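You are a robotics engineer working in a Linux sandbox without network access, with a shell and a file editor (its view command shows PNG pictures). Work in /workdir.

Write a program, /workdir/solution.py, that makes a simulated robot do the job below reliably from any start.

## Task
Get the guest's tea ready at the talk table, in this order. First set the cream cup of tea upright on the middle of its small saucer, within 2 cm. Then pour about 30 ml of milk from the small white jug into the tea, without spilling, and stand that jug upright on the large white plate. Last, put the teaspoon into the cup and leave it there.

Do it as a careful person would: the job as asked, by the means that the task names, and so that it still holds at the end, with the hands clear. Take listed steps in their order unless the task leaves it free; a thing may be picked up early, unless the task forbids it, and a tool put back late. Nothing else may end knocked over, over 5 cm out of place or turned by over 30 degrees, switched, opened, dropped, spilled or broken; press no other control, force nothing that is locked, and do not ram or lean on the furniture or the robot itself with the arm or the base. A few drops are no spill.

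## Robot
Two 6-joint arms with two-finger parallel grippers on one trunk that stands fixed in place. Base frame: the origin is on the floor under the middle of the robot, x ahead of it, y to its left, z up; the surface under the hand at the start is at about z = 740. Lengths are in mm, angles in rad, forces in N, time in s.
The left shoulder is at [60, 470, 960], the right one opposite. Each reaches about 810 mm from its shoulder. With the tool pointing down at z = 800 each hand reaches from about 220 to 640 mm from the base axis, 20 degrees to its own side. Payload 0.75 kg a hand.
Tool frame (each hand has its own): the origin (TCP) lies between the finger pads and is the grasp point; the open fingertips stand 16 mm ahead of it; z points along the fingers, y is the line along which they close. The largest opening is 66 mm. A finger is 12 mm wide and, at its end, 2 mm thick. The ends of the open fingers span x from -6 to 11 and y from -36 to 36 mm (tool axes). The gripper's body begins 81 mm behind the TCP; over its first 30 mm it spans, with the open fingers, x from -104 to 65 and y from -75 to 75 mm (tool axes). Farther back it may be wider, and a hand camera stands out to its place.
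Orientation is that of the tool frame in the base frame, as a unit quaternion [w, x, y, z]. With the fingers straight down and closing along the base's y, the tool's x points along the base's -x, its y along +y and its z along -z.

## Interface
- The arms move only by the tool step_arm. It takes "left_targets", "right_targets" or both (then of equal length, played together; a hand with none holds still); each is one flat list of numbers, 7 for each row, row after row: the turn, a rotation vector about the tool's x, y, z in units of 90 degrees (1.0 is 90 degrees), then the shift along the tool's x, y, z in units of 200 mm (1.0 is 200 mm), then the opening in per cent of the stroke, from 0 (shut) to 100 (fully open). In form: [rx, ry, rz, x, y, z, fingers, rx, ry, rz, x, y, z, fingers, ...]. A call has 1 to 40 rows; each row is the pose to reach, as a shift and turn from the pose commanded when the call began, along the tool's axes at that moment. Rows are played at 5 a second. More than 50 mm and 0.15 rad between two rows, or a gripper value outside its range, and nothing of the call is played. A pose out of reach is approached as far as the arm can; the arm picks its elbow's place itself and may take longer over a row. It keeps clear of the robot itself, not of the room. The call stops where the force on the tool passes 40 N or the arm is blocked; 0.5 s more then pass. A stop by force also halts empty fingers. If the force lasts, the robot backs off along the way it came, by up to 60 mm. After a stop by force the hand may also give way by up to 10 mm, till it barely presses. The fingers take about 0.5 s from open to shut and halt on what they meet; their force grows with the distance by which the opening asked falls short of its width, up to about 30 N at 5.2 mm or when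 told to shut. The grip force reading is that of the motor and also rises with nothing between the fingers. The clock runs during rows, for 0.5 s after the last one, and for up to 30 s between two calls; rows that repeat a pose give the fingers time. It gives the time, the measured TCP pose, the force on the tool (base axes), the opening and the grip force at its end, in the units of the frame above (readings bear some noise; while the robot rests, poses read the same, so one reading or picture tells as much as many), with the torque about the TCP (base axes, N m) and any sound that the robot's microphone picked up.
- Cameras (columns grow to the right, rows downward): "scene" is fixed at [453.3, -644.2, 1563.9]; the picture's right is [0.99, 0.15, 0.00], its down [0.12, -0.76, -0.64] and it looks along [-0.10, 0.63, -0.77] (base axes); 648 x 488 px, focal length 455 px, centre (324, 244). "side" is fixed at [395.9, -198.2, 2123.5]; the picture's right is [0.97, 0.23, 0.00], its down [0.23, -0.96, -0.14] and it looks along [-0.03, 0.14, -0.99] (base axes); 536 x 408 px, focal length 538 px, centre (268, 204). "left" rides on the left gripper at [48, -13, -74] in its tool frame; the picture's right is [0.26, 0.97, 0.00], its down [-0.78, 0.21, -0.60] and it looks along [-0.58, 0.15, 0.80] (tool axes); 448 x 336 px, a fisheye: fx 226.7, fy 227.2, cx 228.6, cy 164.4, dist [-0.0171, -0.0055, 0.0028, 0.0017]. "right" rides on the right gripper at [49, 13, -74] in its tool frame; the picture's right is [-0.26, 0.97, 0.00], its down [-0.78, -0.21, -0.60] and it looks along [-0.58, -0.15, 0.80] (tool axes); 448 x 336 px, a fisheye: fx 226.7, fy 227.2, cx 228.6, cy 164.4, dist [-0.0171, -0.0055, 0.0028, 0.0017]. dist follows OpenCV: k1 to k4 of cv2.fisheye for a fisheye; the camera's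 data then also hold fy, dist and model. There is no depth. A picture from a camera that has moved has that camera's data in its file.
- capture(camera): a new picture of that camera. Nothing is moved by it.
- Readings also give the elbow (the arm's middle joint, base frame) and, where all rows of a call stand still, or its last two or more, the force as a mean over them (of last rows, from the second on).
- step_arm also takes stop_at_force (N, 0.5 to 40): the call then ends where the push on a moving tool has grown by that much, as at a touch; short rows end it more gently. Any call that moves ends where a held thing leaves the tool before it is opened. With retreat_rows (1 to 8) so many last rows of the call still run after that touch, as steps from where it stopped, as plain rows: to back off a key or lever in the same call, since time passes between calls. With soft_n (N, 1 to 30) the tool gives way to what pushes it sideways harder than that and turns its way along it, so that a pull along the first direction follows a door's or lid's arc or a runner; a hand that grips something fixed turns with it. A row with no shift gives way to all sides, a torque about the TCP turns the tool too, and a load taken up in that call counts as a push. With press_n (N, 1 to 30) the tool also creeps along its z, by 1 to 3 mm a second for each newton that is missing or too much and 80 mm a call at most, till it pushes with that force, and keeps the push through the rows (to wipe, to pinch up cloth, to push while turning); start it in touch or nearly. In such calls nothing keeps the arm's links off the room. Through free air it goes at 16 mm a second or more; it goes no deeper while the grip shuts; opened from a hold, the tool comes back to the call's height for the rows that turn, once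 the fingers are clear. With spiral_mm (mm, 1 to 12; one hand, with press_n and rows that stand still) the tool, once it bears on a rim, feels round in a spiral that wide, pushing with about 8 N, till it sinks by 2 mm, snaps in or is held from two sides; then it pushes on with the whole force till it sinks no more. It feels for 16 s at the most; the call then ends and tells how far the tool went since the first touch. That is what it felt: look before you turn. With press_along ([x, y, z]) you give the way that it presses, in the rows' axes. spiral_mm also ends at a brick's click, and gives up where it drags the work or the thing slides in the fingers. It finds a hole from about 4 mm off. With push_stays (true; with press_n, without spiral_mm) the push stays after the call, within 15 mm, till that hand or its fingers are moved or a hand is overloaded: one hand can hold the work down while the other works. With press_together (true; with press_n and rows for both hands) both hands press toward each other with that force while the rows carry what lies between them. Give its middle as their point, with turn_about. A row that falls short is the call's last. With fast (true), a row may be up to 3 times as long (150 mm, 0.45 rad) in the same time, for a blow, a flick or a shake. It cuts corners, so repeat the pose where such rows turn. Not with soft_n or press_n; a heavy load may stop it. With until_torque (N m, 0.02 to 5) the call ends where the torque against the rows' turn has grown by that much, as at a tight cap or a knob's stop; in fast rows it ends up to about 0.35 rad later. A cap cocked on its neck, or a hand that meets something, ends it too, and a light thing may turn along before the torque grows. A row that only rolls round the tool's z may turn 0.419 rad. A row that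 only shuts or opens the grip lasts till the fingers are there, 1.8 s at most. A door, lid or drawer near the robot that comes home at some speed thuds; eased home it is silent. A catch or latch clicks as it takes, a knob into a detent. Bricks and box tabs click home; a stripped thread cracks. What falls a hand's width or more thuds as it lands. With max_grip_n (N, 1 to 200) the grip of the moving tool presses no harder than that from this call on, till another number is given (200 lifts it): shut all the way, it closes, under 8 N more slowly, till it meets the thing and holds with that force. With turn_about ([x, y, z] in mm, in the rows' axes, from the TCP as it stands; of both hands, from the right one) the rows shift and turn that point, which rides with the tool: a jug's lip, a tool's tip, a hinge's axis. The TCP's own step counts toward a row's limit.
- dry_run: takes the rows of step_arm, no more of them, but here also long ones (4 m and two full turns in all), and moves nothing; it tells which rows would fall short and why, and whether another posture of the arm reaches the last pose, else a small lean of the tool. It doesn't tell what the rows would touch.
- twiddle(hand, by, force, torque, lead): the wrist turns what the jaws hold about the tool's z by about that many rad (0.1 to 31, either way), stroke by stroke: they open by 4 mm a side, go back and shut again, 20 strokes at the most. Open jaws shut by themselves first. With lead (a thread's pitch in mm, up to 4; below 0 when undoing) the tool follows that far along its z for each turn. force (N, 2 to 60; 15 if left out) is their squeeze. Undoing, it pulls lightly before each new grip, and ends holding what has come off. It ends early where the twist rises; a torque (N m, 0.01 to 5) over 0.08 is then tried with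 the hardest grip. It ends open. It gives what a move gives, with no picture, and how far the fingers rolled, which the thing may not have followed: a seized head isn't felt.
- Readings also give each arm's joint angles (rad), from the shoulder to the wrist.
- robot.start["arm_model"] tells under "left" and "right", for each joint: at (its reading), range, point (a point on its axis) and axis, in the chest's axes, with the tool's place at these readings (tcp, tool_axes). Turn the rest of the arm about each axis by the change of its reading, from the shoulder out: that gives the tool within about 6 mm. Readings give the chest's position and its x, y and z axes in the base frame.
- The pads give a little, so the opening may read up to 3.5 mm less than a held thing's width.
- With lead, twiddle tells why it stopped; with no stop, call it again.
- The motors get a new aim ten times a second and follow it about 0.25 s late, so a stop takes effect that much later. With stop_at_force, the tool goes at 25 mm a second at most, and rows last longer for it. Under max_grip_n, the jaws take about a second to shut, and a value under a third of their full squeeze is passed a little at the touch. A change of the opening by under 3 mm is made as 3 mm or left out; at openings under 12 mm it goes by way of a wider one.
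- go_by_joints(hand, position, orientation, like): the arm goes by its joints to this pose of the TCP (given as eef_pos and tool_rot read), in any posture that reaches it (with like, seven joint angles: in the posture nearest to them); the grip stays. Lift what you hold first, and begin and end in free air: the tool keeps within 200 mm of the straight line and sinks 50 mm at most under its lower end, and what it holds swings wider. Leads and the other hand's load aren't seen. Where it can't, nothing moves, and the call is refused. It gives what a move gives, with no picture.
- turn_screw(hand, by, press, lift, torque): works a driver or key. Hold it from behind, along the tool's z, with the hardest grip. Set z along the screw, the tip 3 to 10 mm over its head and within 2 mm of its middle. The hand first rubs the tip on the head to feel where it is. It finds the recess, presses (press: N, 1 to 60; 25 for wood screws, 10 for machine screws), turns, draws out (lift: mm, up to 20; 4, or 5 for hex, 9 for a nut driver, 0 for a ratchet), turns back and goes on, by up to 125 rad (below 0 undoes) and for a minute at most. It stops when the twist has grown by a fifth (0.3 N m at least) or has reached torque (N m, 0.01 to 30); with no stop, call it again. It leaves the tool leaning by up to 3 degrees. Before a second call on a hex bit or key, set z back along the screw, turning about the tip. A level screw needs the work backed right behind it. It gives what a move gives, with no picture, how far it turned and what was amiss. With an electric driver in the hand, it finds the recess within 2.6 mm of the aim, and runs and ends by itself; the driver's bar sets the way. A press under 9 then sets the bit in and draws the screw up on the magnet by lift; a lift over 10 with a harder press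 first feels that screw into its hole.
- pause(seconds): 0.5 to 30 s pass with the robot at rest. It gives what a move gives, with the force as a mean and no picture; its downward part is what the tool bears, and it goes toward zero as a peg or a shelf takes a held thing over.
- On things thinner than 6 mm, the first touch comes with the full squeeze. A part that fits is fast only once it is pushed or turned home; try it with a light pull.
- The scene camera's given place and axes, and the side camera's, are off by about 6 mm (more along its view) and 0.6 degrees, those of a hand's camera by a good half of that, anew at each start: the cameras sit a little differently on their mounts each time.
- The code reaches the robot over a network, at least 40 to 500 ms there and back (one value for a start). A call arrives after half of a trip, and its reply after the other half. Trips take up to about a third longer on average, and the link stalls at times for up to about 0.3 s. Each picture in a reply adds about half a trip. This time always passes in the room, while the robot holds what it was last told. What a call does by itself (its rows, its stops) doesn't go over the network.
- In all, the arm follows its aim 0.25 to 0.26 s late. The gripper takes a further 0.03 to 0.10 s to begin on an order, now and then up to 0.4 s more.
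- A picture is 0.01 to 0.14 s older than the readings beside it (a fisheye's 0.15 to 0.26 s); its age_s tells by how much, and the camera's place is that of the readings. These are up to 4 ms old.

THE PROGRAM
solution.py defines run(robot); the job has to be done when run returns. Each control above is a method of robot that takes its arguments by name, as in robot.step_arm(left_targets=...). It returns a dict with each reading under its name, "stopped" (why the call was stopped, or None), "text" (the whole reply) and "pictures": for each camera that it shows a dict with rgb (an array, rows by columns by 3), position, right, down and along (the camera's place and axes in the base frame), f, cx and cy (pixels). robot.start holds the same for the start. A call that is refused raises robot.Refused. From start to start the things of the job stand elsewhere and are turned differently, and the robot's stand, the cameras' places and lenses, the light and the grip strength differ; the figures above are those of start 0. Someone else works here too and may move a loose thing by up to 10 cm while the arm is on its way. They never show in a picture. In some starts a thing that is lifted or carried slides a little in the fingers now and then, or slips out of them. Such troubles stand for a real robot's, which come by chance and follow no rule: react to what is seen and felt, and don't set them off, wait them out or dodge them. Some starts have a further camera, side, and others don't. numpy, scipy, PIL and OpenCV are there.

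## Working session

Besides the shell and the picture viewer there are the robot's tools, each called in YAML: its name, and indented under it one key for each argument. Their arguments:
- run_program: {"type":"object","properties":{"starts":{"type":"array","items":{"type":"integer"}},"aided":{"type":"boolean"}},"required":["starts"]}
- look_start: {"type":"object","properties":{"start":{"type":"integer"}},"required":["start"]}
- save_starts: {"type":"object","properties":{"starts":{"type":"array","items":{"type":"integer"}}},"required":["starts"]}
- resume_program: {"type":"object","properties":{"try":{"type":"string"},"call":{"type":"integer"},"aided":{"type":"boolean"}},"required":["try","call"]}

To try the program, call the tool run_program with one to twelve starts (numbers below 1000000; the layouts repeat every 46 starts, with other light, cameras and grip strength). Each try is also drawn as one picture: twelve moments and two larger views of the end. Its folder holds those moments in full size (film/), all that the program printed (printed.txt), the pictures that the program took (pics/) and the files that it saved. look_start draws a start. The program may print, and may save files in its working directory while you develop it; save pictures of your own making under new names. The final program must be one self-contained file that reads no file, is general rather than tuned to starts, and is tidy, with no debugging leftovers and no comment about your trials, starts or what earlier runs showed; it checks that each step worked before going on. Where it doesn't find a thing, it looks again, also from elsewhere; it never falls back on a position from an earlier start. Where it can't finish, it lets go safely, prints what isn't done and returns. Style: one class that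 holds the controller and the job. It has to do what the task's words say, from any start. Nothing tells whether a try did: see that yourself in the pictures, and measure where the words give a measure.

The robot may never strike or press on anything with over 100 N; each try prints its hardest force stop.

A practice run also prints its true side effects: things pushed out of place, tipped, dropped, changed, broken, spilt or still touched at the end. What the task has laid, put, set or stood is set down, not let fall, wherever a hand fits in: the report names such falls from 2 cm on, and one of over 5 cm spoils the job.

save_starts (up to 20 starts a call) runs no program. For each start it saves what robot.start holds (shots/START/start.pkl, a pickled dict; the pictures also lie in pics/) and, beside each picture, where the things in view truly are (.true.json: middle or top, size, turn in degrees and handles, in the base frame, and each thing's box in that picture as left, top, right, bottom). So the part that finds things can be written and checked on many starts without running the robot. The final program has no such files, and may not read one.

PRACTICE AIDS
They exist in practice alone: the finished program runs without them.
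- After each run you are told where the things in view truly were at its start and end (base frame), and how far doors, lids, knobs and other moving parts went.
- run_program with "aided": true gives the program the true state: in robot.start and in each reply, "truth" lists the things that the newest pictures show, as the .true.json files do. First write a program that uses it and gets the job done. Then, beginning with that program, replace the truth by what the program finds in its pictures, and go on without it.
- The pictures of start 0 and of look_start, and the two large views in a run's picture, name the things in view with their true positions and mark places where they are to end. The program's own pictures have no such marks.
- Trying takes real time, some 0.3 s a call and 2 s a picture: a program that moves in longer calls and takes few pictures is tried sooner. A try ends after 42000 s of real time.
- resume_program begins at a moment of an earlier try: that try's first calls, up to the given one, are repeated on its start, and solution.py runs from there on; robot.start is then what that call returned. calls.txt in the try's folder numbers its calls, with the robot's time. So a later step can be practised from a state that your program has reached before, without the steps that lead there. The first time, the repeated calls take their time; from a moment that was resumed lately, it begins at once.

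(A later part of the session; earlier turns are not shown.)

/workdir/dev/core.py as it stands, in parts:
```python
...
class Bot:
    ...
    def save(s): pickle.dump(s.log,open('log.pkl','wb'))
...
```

View /workdir/runs/044_start41/film.png

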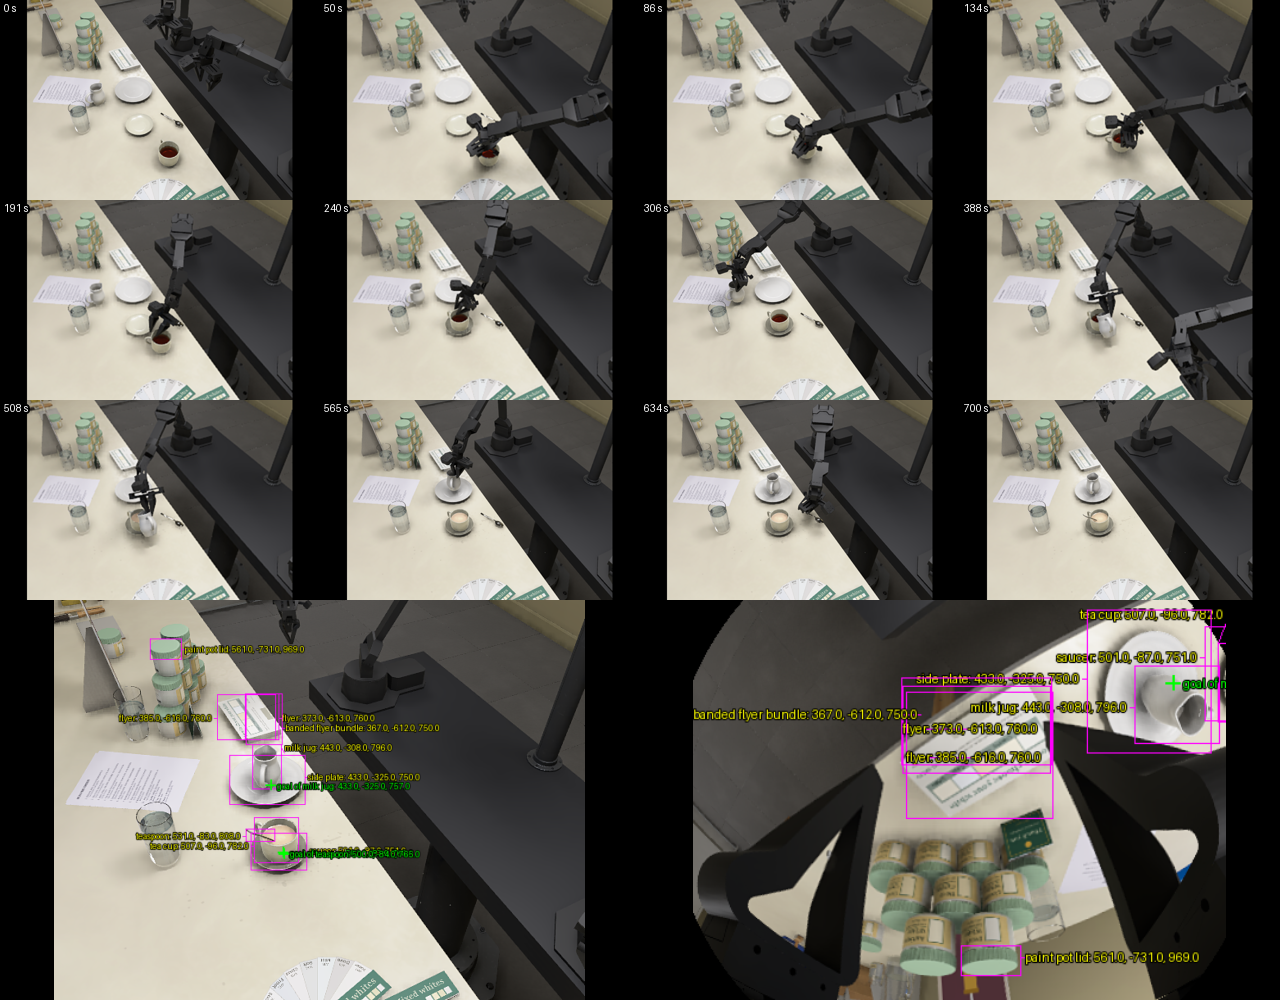

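View /workdir/runs/044_start42/film.png

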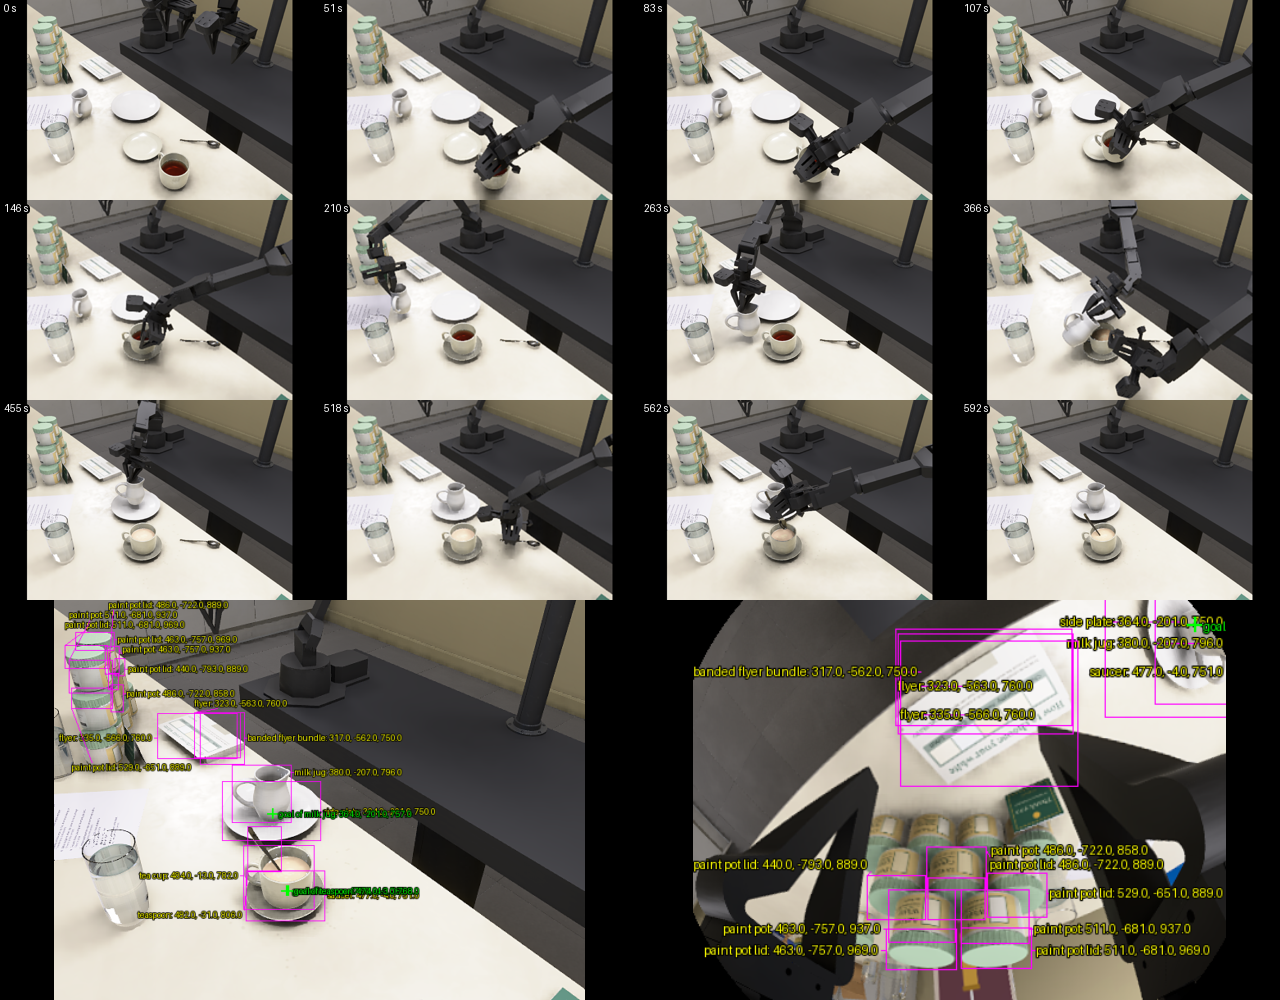

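View /workdir/runs/044_start43/film.png

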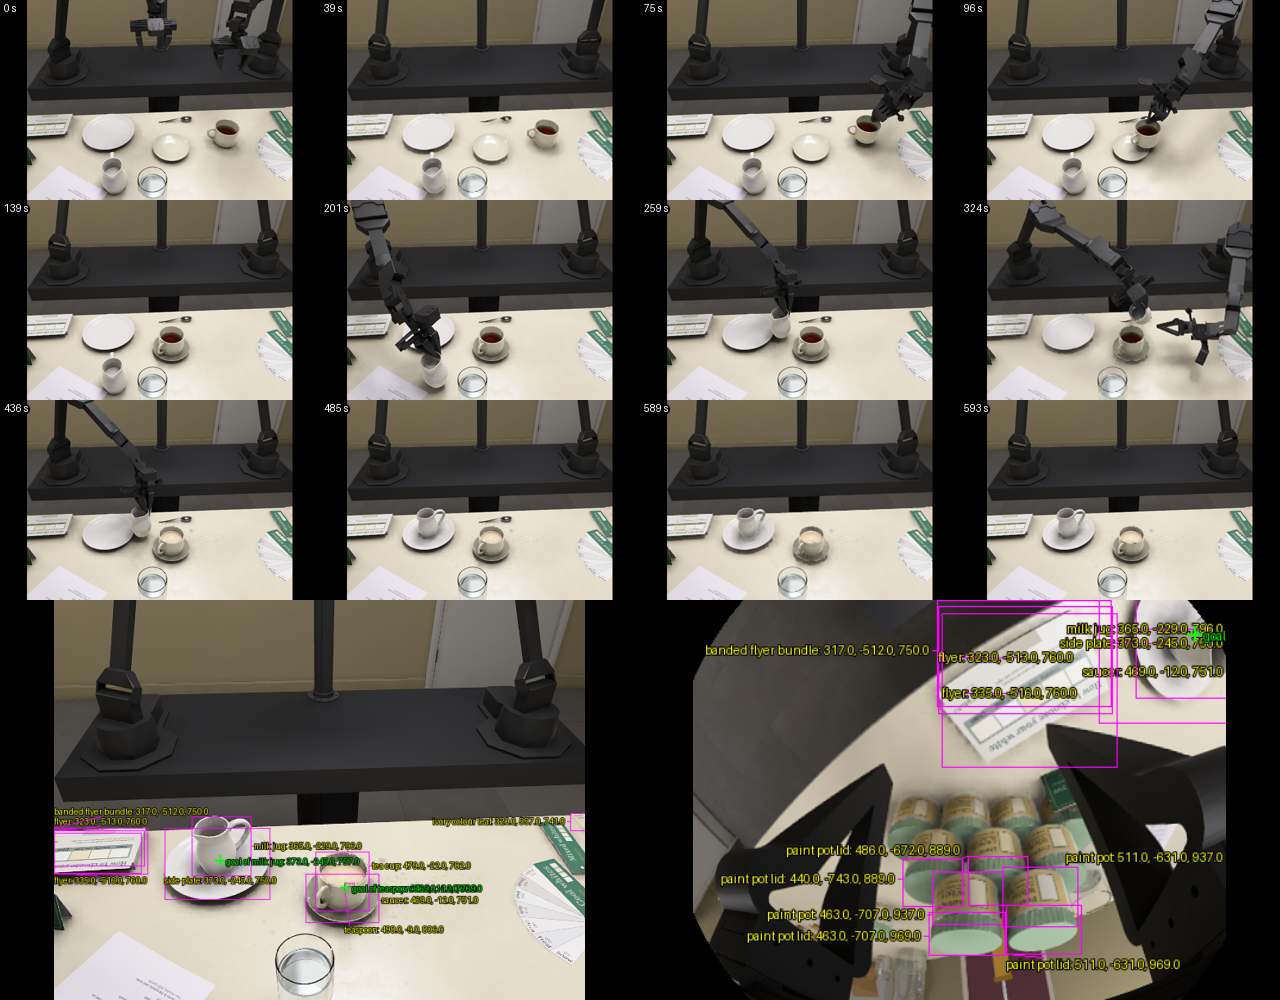

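View /workdir/runs/044_start44/film.png

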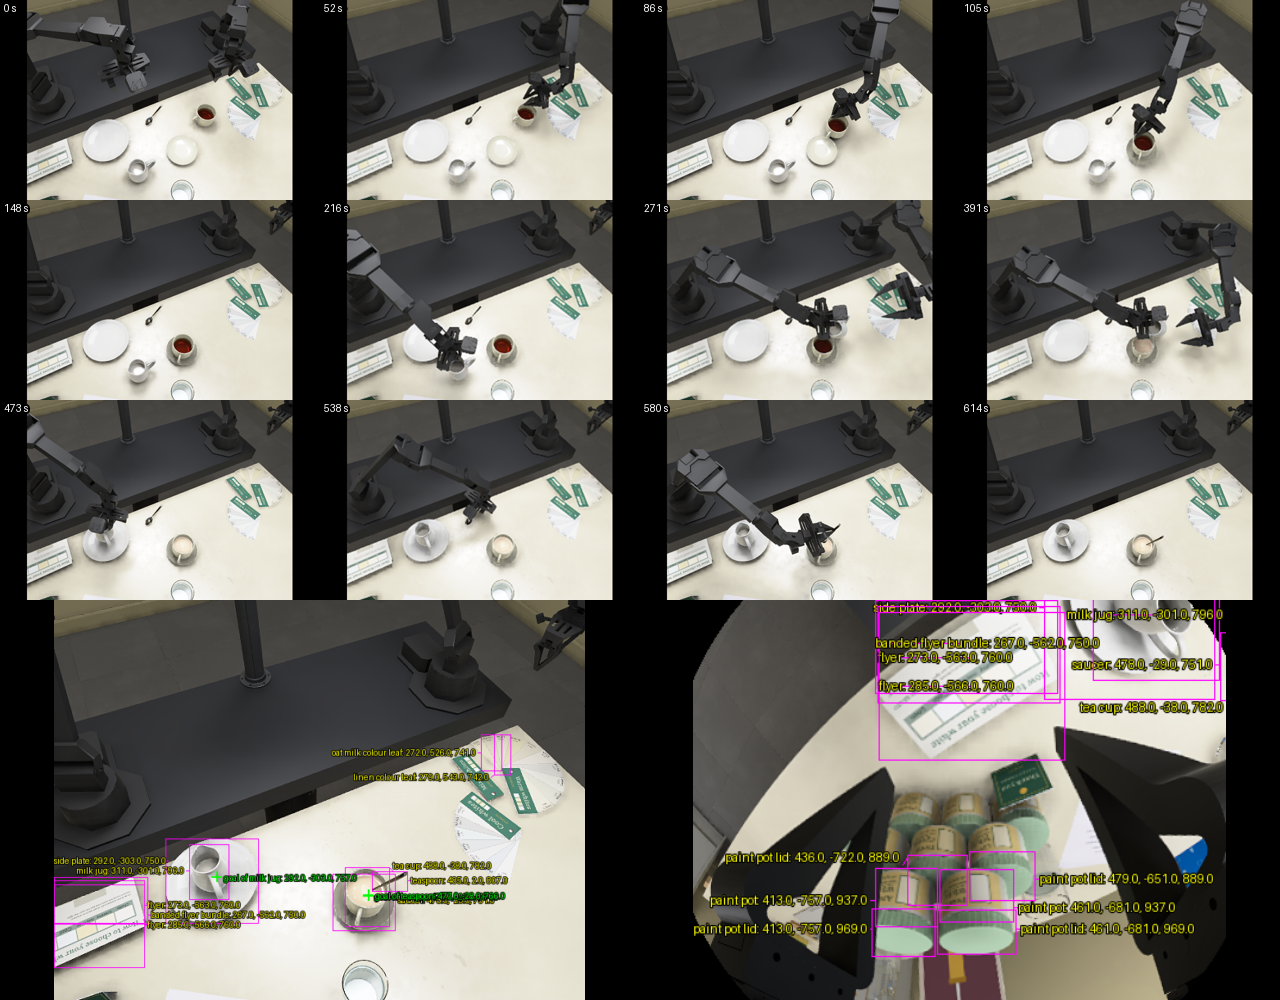

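View /workdir/runs/044_start45/film.png

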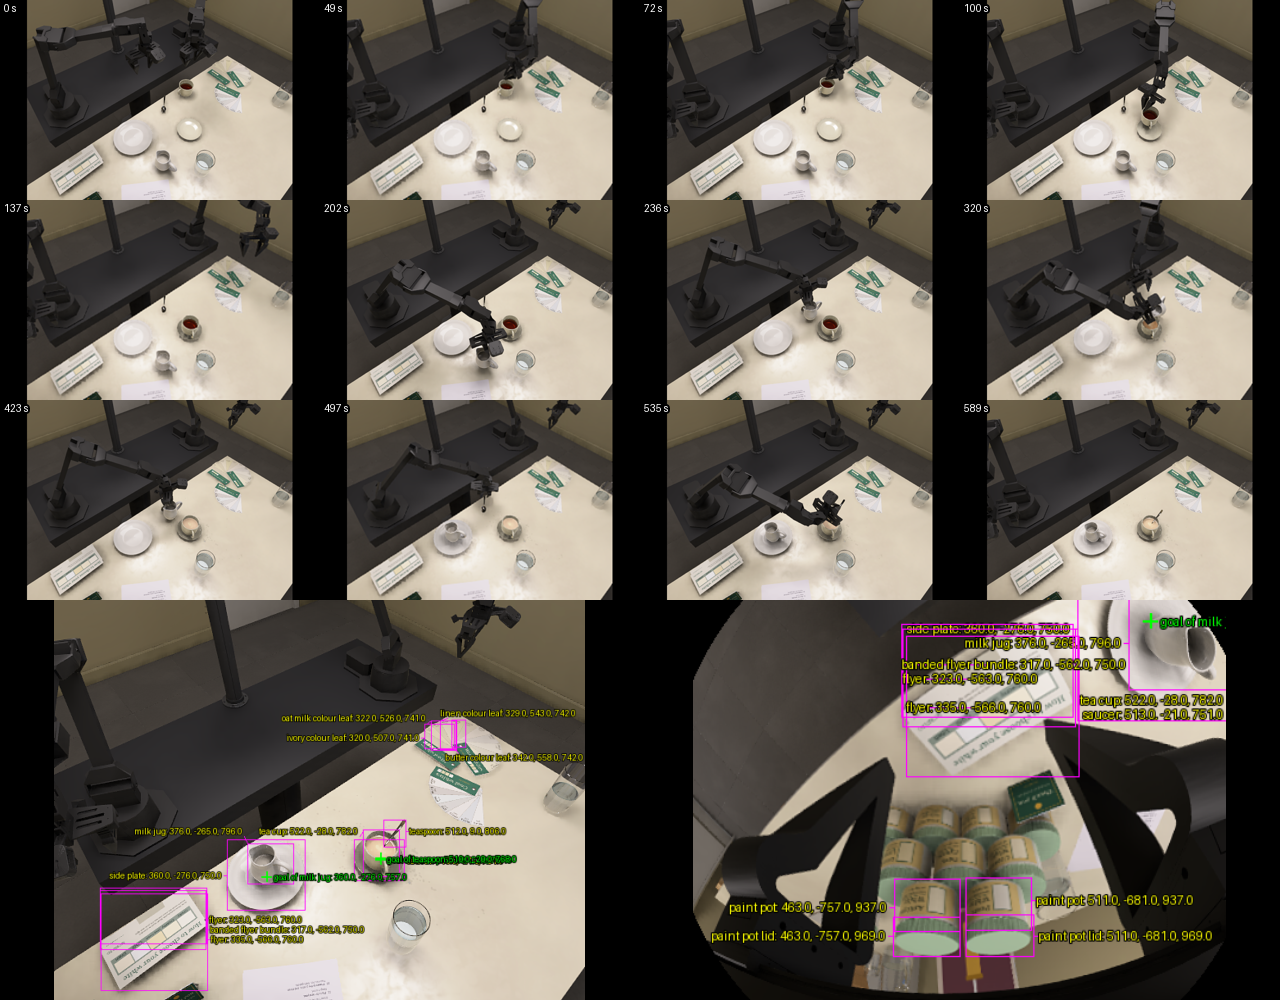

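```bash
cd /workdir; cmp solution.py runs/044_start45/solution.py && echo same; grep -n -E "^(class|def|import|from) " solution.py | head -120; echo; grep -n -i -E "open\(|pickle|truth|imwrite|np\.save|np\.load|debug|TODO|start [0-9]|trial|earlier run" solution.py; echo; grep -n "print(" solution.py; python3 -m pyflakes solution.py 2>&1 | head
```

```text
same
7:from contextlib import contextmanager, suppress
8:from itertools import islice, pairwise, product
9:from types import SimpleNamespace as Record
11:import cv2
12:import numpy as np
13:from scipy.interpolate import CubicSpline, PchipInterpolator
14:from scipy.signal import find_peaks
15:from scipy.spatial import cKDTree
16:from scipy.spatial.transform import Rotation
25:def norm(v):
29:def unit(v):
33:def rot(v):
37:def rot_about(axis, angle):
46:def rot_x(angle):
50:def rot_y(angle):
54:def rot_z(angle):
58:def rot_vector(R):
62:def transposed(R):
66:def pose(R=np.eye(3), p=(0, 0, 0)):
72:def inverse(T):
77:def apply(T, points):
83:def shifted(T, by):
87:def nudged(T, twist):
92:def twist_between(A, B):
96:def heading(v):
100:def level(a):
104:def wrap(a):
108:def tilt_of(T):
112:def pointing(azimuth, pitch):
117:def grid(*axes):
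121:def eased(count):
126:def stated_pose(picture):
131:def project(picture, camera, points):
143:def sample(image, uv):
149:def blur(image, sigma):
153:def gradient(image):
157:def make_view(name, picture):
183:def edge_maps(view, reach):
196:def edge_support(view, reach, uv, normal, polarity):
206:def in_sight(view, uv):
213:def nearest_edges(view, uv, normal, polarity, reach):
234:def band(centres, radius=0.0, sides=(1, -1), polarity=(0, 0), slope=0.0):
242:def circle(radius, z, count=200):
247:def turned_wall(heights, radii, low, high):
253:def loop(xs, zs, count=90):
258:def silhouette(pieces, eye):
271:def behind(shape, points, eye, slack):
281:def outline(shape, place, picture, camera, spacing=3.0):
296:def part_of(line, keep):
300:def pixel_slopes(picture, camera, line):
309:def thing(heights, radii, pieces, shows=None, knobs=(), turns=False):
314:def knobs_along(centres, radius):
318:def through_mouth(points, eye, slack):
324:def cup_shape(tea_level=None):
340:def jug_shape():
356:def dish_shape(radius, height, lip):
361:def glass_shape():
367:def spoon_shape(stem, rim):
381:def skin(shape):
388:def gap_to(shape, place, points):
420:def other_than(hand):
424:def shoulder(hand):
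428:def parked(hand):
433:def arm_frames(hand, q):
448:def tool_pose(hand, q):
452:def solve_arm(hand, T):
469:def shoulder_moment(q, load):
479:def joint_margin(q, load=0.0):
487:def path_margin(q, load=0.0):
493:def joint_lags(q, load):
500:def lag_shares(way):
505:def stretched(q, load):
510:def resampled(path, run, along):
514:def stairs(hand, path, load):
532:def slab(sections, spacing):
543:def finger_parts(width, spacing):
551:def finger_shape(width):
567:def arm_parts(hand, q):
578:def stride(hand, path):
586:def blend(A, B, count=12):
592:def rising(hand, q, by):
603:def gap_to_room(points):
625:def lifted(T, heights):
629:def pinches(turns, tips, sags, costs, **hold):
636:def wall_pinches(radius, rim, sectors, leans, **hold):
650:def stem_pinches():
658:def all_round(steps):
662:def goal_at(on, steps, touching=(), watched=False):
666:def standing_on(dish, hover, seat, for_handle=0.0):
670:def pouring():
682:def dipping():
689:def reach_of(hand, steps, grasps, load):
701:def safest(options, count):
712:def pour_tilt(jug):
728:class Hitch(Exception):
732:class Unfinished(Exception):
736:def spread(turn, shift):
756:class TeaService:
1883:def run(robot):

1036:        def trial(turn):
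1042:        match, grip = max(map(trial, (5, 10, 10, 15, 15, 20)), key=lambda result: result[0])
1043:        if match > max(trial(0)[0] + 0.04 * len(views), HELD_MATCH):
1084:        def trial(place):
1092:        def trials(shape):
1095:                return [trial(place) for view in views
1102:            results = trials(FACE_UP) + trials(FACE_DOWN)
1104:            results = trials(self.shapes[name])

1878:            print(f"Not done, as {reason}: {'; '.join(steps)}.")
1880:            print(f"The tea is ready, with about {self.poured:.0f} ml of milk.")
python3.13: No module named pyflakes
```

```bash
cd /workdir; export OMP_NUM_THREADS=1; cat runs/043_start39/pics/$(ls runs/043_start39/pics | grep left.json | sed -n 5p); echo; for s in 043_start39 044_start41; do echo $s; ls runs/$s/pics | grep png | sed 's/.png//' | tr '\n' ' '; echo; done; sed -n 1780,1884p solution.py
```

```text
{"position": [478.1, 244.5, 856.8], "right": [0.8512, -0.5153, -0.0998], "down": [-0.0661, -0.2939, 0.9535], "along": [-0.5207, -0.805, -0.2842], "f": 226.7, "cx": 228.6, "cy": 164.4, "fy": 227.2, "dist": [-0.0171, -0.0055, 0.0028, 0.0017], "model": "fisheye", "age_s": 0.216}
043_start39
000_left 000_right 000_scene 000_side 006_scene 012_left 019_left 024_left 031_left 034_scene 036_side 040_left 046_left 052_scene 058_left 067_left 071_left 077_left 080_scene 082_side 087_left 089_scene 091_side 096_left 098_scene 100_side 104_left 107_scene 109_side 114_right 121_left 124_left 130_left 135_scene 137_side 142_right 144_scene 146_side 152_right 154_scene 156_side 161_left 163_scene 165_side 171_right 175_scene 183_right 189_right 194_right 199_right 201_scene 203_side 206_right 211_right 216_scene 229_right 233_right 236_right 242_right 244_scene 246_side 250_right 252_scene 254_side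 258_right 260_scene 262_side 266_right 268_scene 270_side 274_right 276_scene 278_side 282_right 284_scene 286_side 291_right 296_left 304_right 306_left 315_right 317_left 326_right 328_left 335_right 338_left 346_right 348_scene 352_right 354_scene 356_side 360_right 362_scene 364_side 368_right 371_right 376_right 379_scene 383_right 391_right 394_right 400_right 402_scene 406_right 410_right 414_right 418_right 420_scene 428_right 432_scene 
044_start41
000_left 000_right 000_scene 000_side 006_scene 012_left 022_left 031_left 038_left 040_scene 042_side 047_left 049_scene 051_side 056_left 058_scene 060_side 065_left 067_scene 069_side 074_left 076_scene 078_side 083_left 086_left 092_left 097_scene 102_right 111_right 117_right 122_right 125_scene 127_side 131_right 134_scene 136_side 140_right 142_scene 144_side 148_right 151_right 157_right 162_scene 167_right 176_right 179_right 185_right 188_scene 190_side 194_right 196_scene 198_side 202_right 204_scene 206_side 210_right 212_scene 214_side 218_right 220_scene 222_side 226_right 228_scene 230_side 235_right 240_left 249_right 251_left 259_right 261_left 269_right 271_left 279_right 281_left 294_right 296_scene 302_right 304_scene 306_side 310_right 312_scene 314_side 318_right 320_scene 322_side 327_right 330_right 335_right 338_scene 342_right 347_right 350_right 356_right 358_scene 362_right 366_right 370_right 374_right 376_scene 384_right 388_scene 
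                self.robot.pause(seconds=2)
            self.tilt_jug(steps, self.deepest - 7 * DEG, 7)
            believed = pour_tilt(self.where("jug"))
            self.check_jug()
            measure()
            self.deepest += pour_tilt(self.where("jug")) - believed

    def pour_milk(self):
        steps = self.bring("jug", POURING, SEATS["jug"])
        hand, watcher = self.holder("jug"), other_than(self.holder("jug"))
        self.check_jug()
        try:
            self.tilt_jug(steps, DRY_TILT, 12)
            self.check_jug()
            pour = np.nan_to_num(solve_arm(hand, steps @ inverse(self.value["jug"])))
            if not self.go_to_any(watcher, self.tea_viewpoints(watcher, pour)):
                raise Hitch("no camera can watch the tea")
            self.pour_watched(steps, watcher)
        finally:
            if self.gripping("jug"):
                if pour_tilt(self.where("jug")) > DRY_TILT + 4 * DEG:
                    self.tilt_jug(steps, DRY_TILT, 12)
                self.park(watcher)
                self.tilt_jug(steps, 0, 14)
        self.check_hold("jug")
        if self.poured < MILK - 6:
            raise Unfinished(f"only {self.poured:.0f} ml of milk went into the tea")

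    def add_spoon(self):
        steps = self.bring("spoon", DIPPING)
        hand = self.holder("spoon")
        self.move_held("spoon", steps[0], pace=7, within=3)
        self.move_held("spoon", steps[-1], pace=7, within=None)
        if not self.gripping("spoon"):
            raise Hitch("the spoon left the fingers")
        leaning = rot_z(heading(steps[-1, :3, 0])) @ rot_y(52 * DEG)
        tip = apply(steps[-1], SPOON_TIP) + 6 * level(heading(steps[-1, :3, 0])) - 3 * UP
        self.let_go("spoon", pose(leaning, tip - leaning @ SPOON_TIP), spread([20, 20, 20], 8))
        views = map(self.look, (hand, *self.fixed))
        seen = any(view.match.get("spoon", 0) > MATCH for view in views)
        self.park(hand)
        if not seen:
            self.forget("spoon")
            raise Hitch("the spoon is not to be seen in the cup")

    def check_seats(self):
        self.look_around()
        for name, goal in SEATS.items():
            if not self.seated(name):
                raise Unfinished(f"the {name} is no longer on its {goal.on}")

    def recover(self):
        """Open a hand that has lost its thing; put down or lift clear what is still held."""
        for hand in HANDS:
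            for name in self.held_by(hand):
                if not self.gripping(name):
                    askew = 3 if name in HANDLED else 0.1
                    self.let_go(name, self.upright(name, TABLE),
                                spread([askew, askew, 12], [12, 12, askew]))
                    continue
                self.check_hold(name, *self.fixed)
                if self.free_below(name):
                    self.put_aside(name)
                elif self.firm(name) and self.clearance(hand, self.joints(hand)[None])[0] < 15:
                    self.follow(hand, rising(hand, self.joints(hand), 20), pace=6, within=10)
            if not self.held_by(hand):
                self.park(hand)

    def attempt(self, step):
        self.dead_ends = 0
        for self.setbacks in range(7):
            try:
                if self.setbacks:
                    self.recover()
                return step()
            except Hitch as hitch:
                reason = hitch
        raise Unfinished(reason)

    def let_go_safely(self):
        self.recover()
        for name in [name for hand in HANDS for name in self.held_by(hand)]:
            self.put_aside(name)

    def run(self):
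        steps = {"set the cup on its saucer": lambda: self.seat("cup"),
                 "pour 30 ml of milk into the tea": self.pour_milk,
                 "stand the jug on the plate": lambda: self.seat("jug"),
                 "put the spoon into the cup": self.add_spoon,
                 "leave all in its place": self.check_seats}
        try:
            self.attempt(self.survey)
            for words, step in list(steps.items()):
                self.attempt(step)
                del steps[words]
        except Unfinished as reason:
            with suppress(Unfinished):
                self.attempt(self.let_go_safely)
            print(f"Not done, as {reason}: {'; '.join(steps)}.")
        else:
            print(f"The tea is ready, with about {self.poured:.0f} ml of milk.")


def run(robot):
    TeaService(robot).run()
```

```bash
cd /workdir; export OMP_NUM_THREADS=1; cat > /tmp/mont.py <<'E'
import sys
from PIL import Image, ImageDraw
out=sys.argv[1]; items=sys.argv[2:]
W,H,C=336,252,5
o=Image.new('RGB',(W*C,H*((len(items)+C-1)//C)))
for i,it in enumerate(items):
    r,n=it.split(':')
    im=Image.open(f'runs/{r}/pics/{n}.png').convert('RGB').resize((W,H),Image.LANCZOS)
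    ImageDraw.Draw(im).text((4,4),r[-2:]+' '+n,fill=(255,255,0))
    o.paste(im,(W*(i%C),H*(i//C)))
o.save(out)
E
a=043_start39; b=044_start41
python3 /tmp/mont.py /tmp/m39.png $(for n in 019_left 024_left 031_left 040_left 046_left 052_scene 071_left 077_left 087_left 096_left 104_left 107_scene 114_right 121_left 124_left 130_left 135_scene 142_right 152_right 161_left 171_right 175_scene 194_right 199_right 206_right 211_right 216_scene 233_right 236_right 242_right; do echo $a:$n; done)
python3 /tmp/mont.py /tmp/m41.png $(for n in 012_left 022_left 031_left 038_left 047_left 056_left 065_left 074_left 083_left 086_left 092_left 097_scene 111_right 117_right 122_right; do echo $b:$n; done)
```

```text
(no output)
```

View /tmp/m39.png

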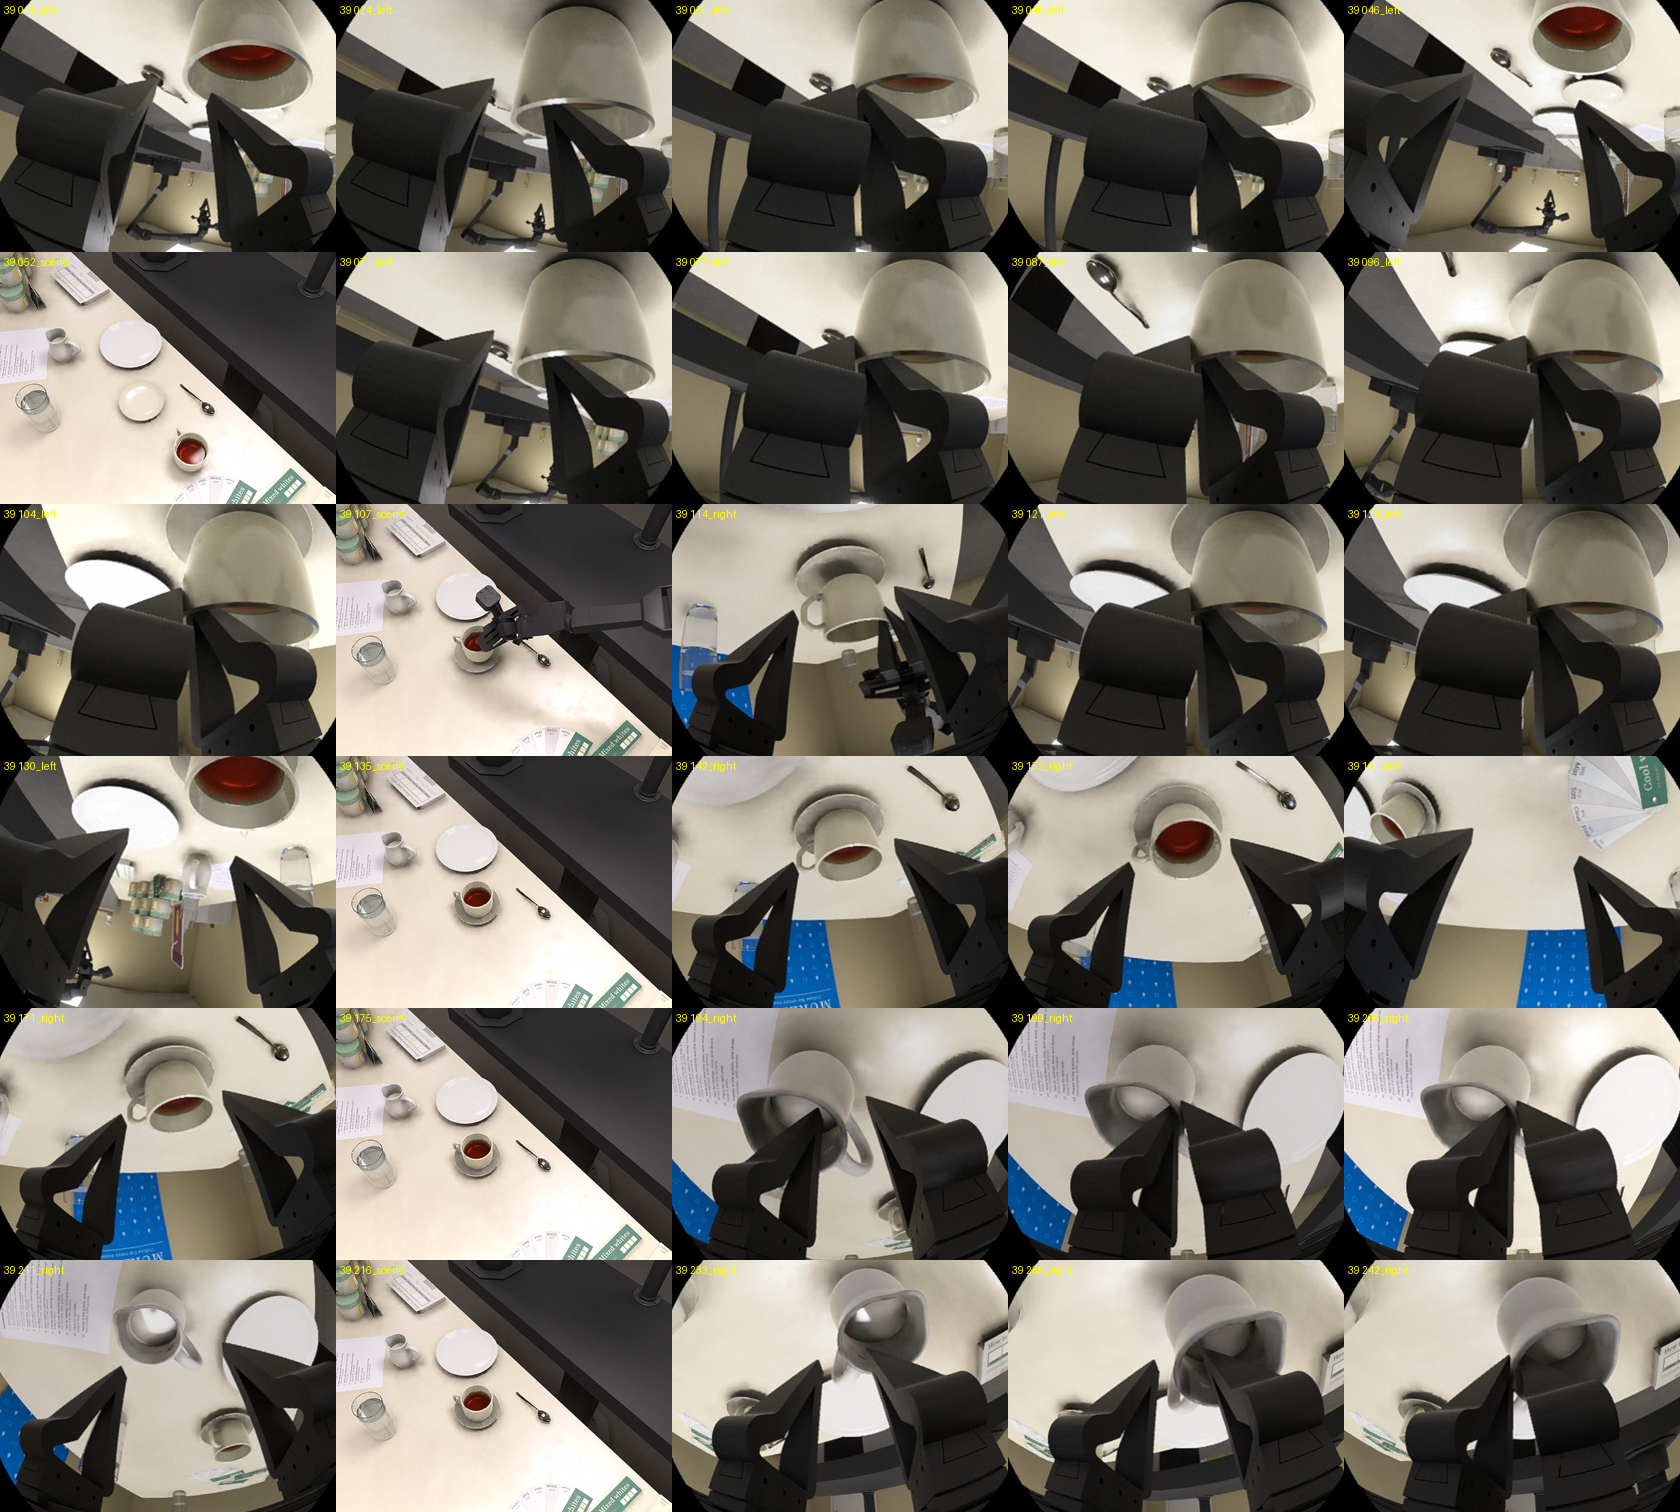

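View /tmp/m41.png

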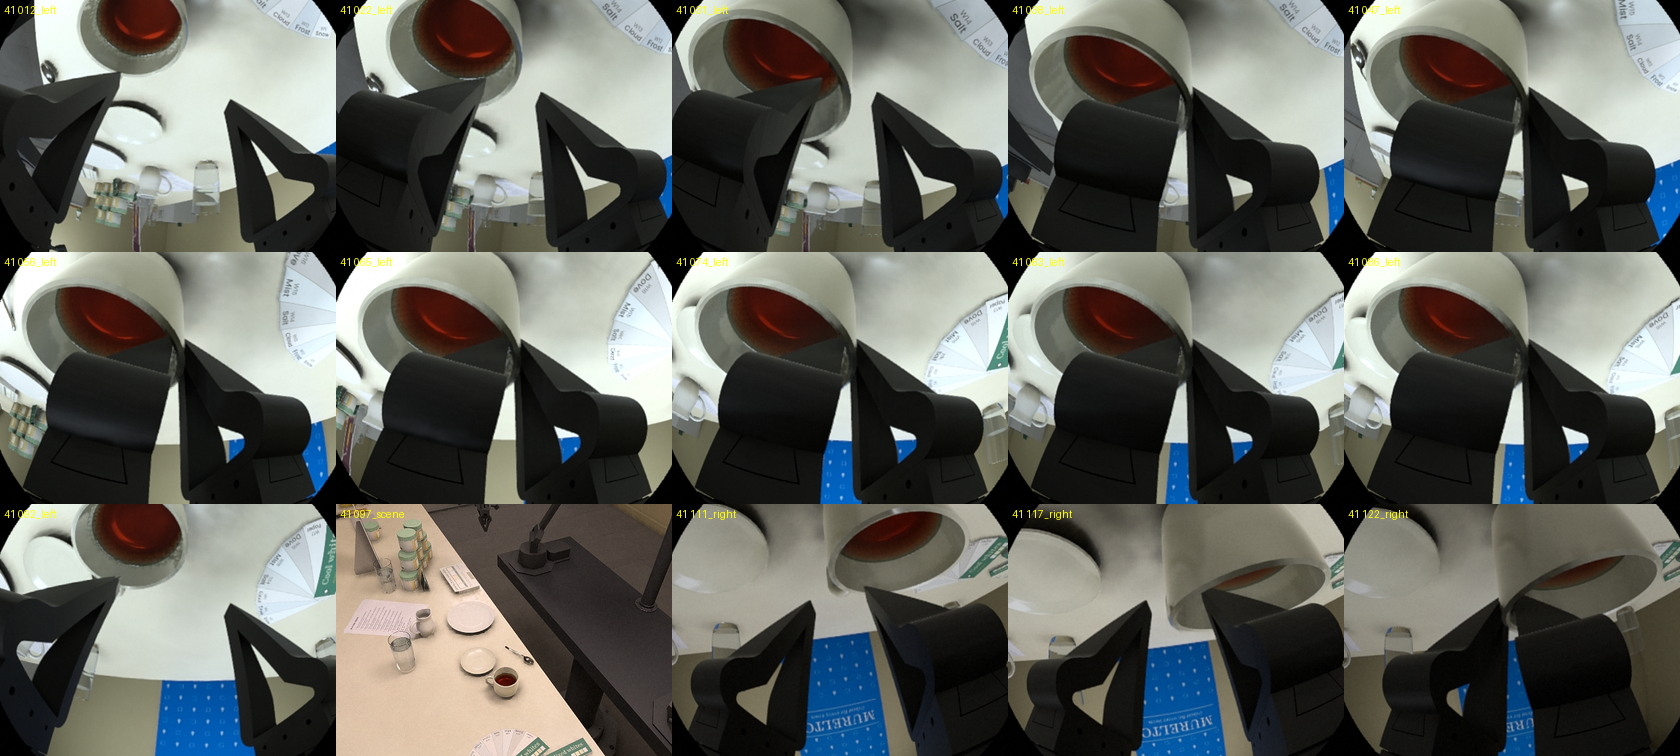

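```bash
cd /workdir; export OMP_NUM_THREADS=1; cat > /tmp/mont2.py <<'E'
import sys,glob,os
from PIL import Image, ImageDraw
out=sys.argv[1]
W,H,C=168,126,11
rows=[]
for r in sys.argv[2:]:
    fs=[f for f in sorted(glob.glob(f'runs/{r}/pics/*.png')) if ('left' in f or 'right' in f) and not os.path.basename(f).startswith('000')]
    rows+=[(r,fs[i:i+C]) for i in range(0,len(fs),C)]
o=Image.new('RGB',(W*C,H*len(rows)))
for j,(r,fs) in enumerate(rows):
    for i,f in enumerate(fs):
        im=Image.open(f).convert('RGB').resize((W,H),Image.LANCZOS)
        d=ImageDraw.Draw(im); d.rectangle((0,H-12,70,H),fill=0); d.text((2,H-12),r[-2:]+' '+os.path.basename(f)[:5],fill=(255,255,0))
        o.paste(im,(W*i,H*j))
o.save(out)
E
python3 /tmp/mont2.py /tmp/a.png 043_start36 043_start37
python3 /tmp/mont2.py /tmp/b.png 043_start38 043_start40
python3 /tmp/mont2.py /tmp/c.png 044_start42 044_start43
python3 /tmp/mont2.py /tmp/d.png 044_start44 044_start45
python3 /tmp/mont2.py /tmp/e.png 043_start39 044_start41
```

```text
(no output)
```

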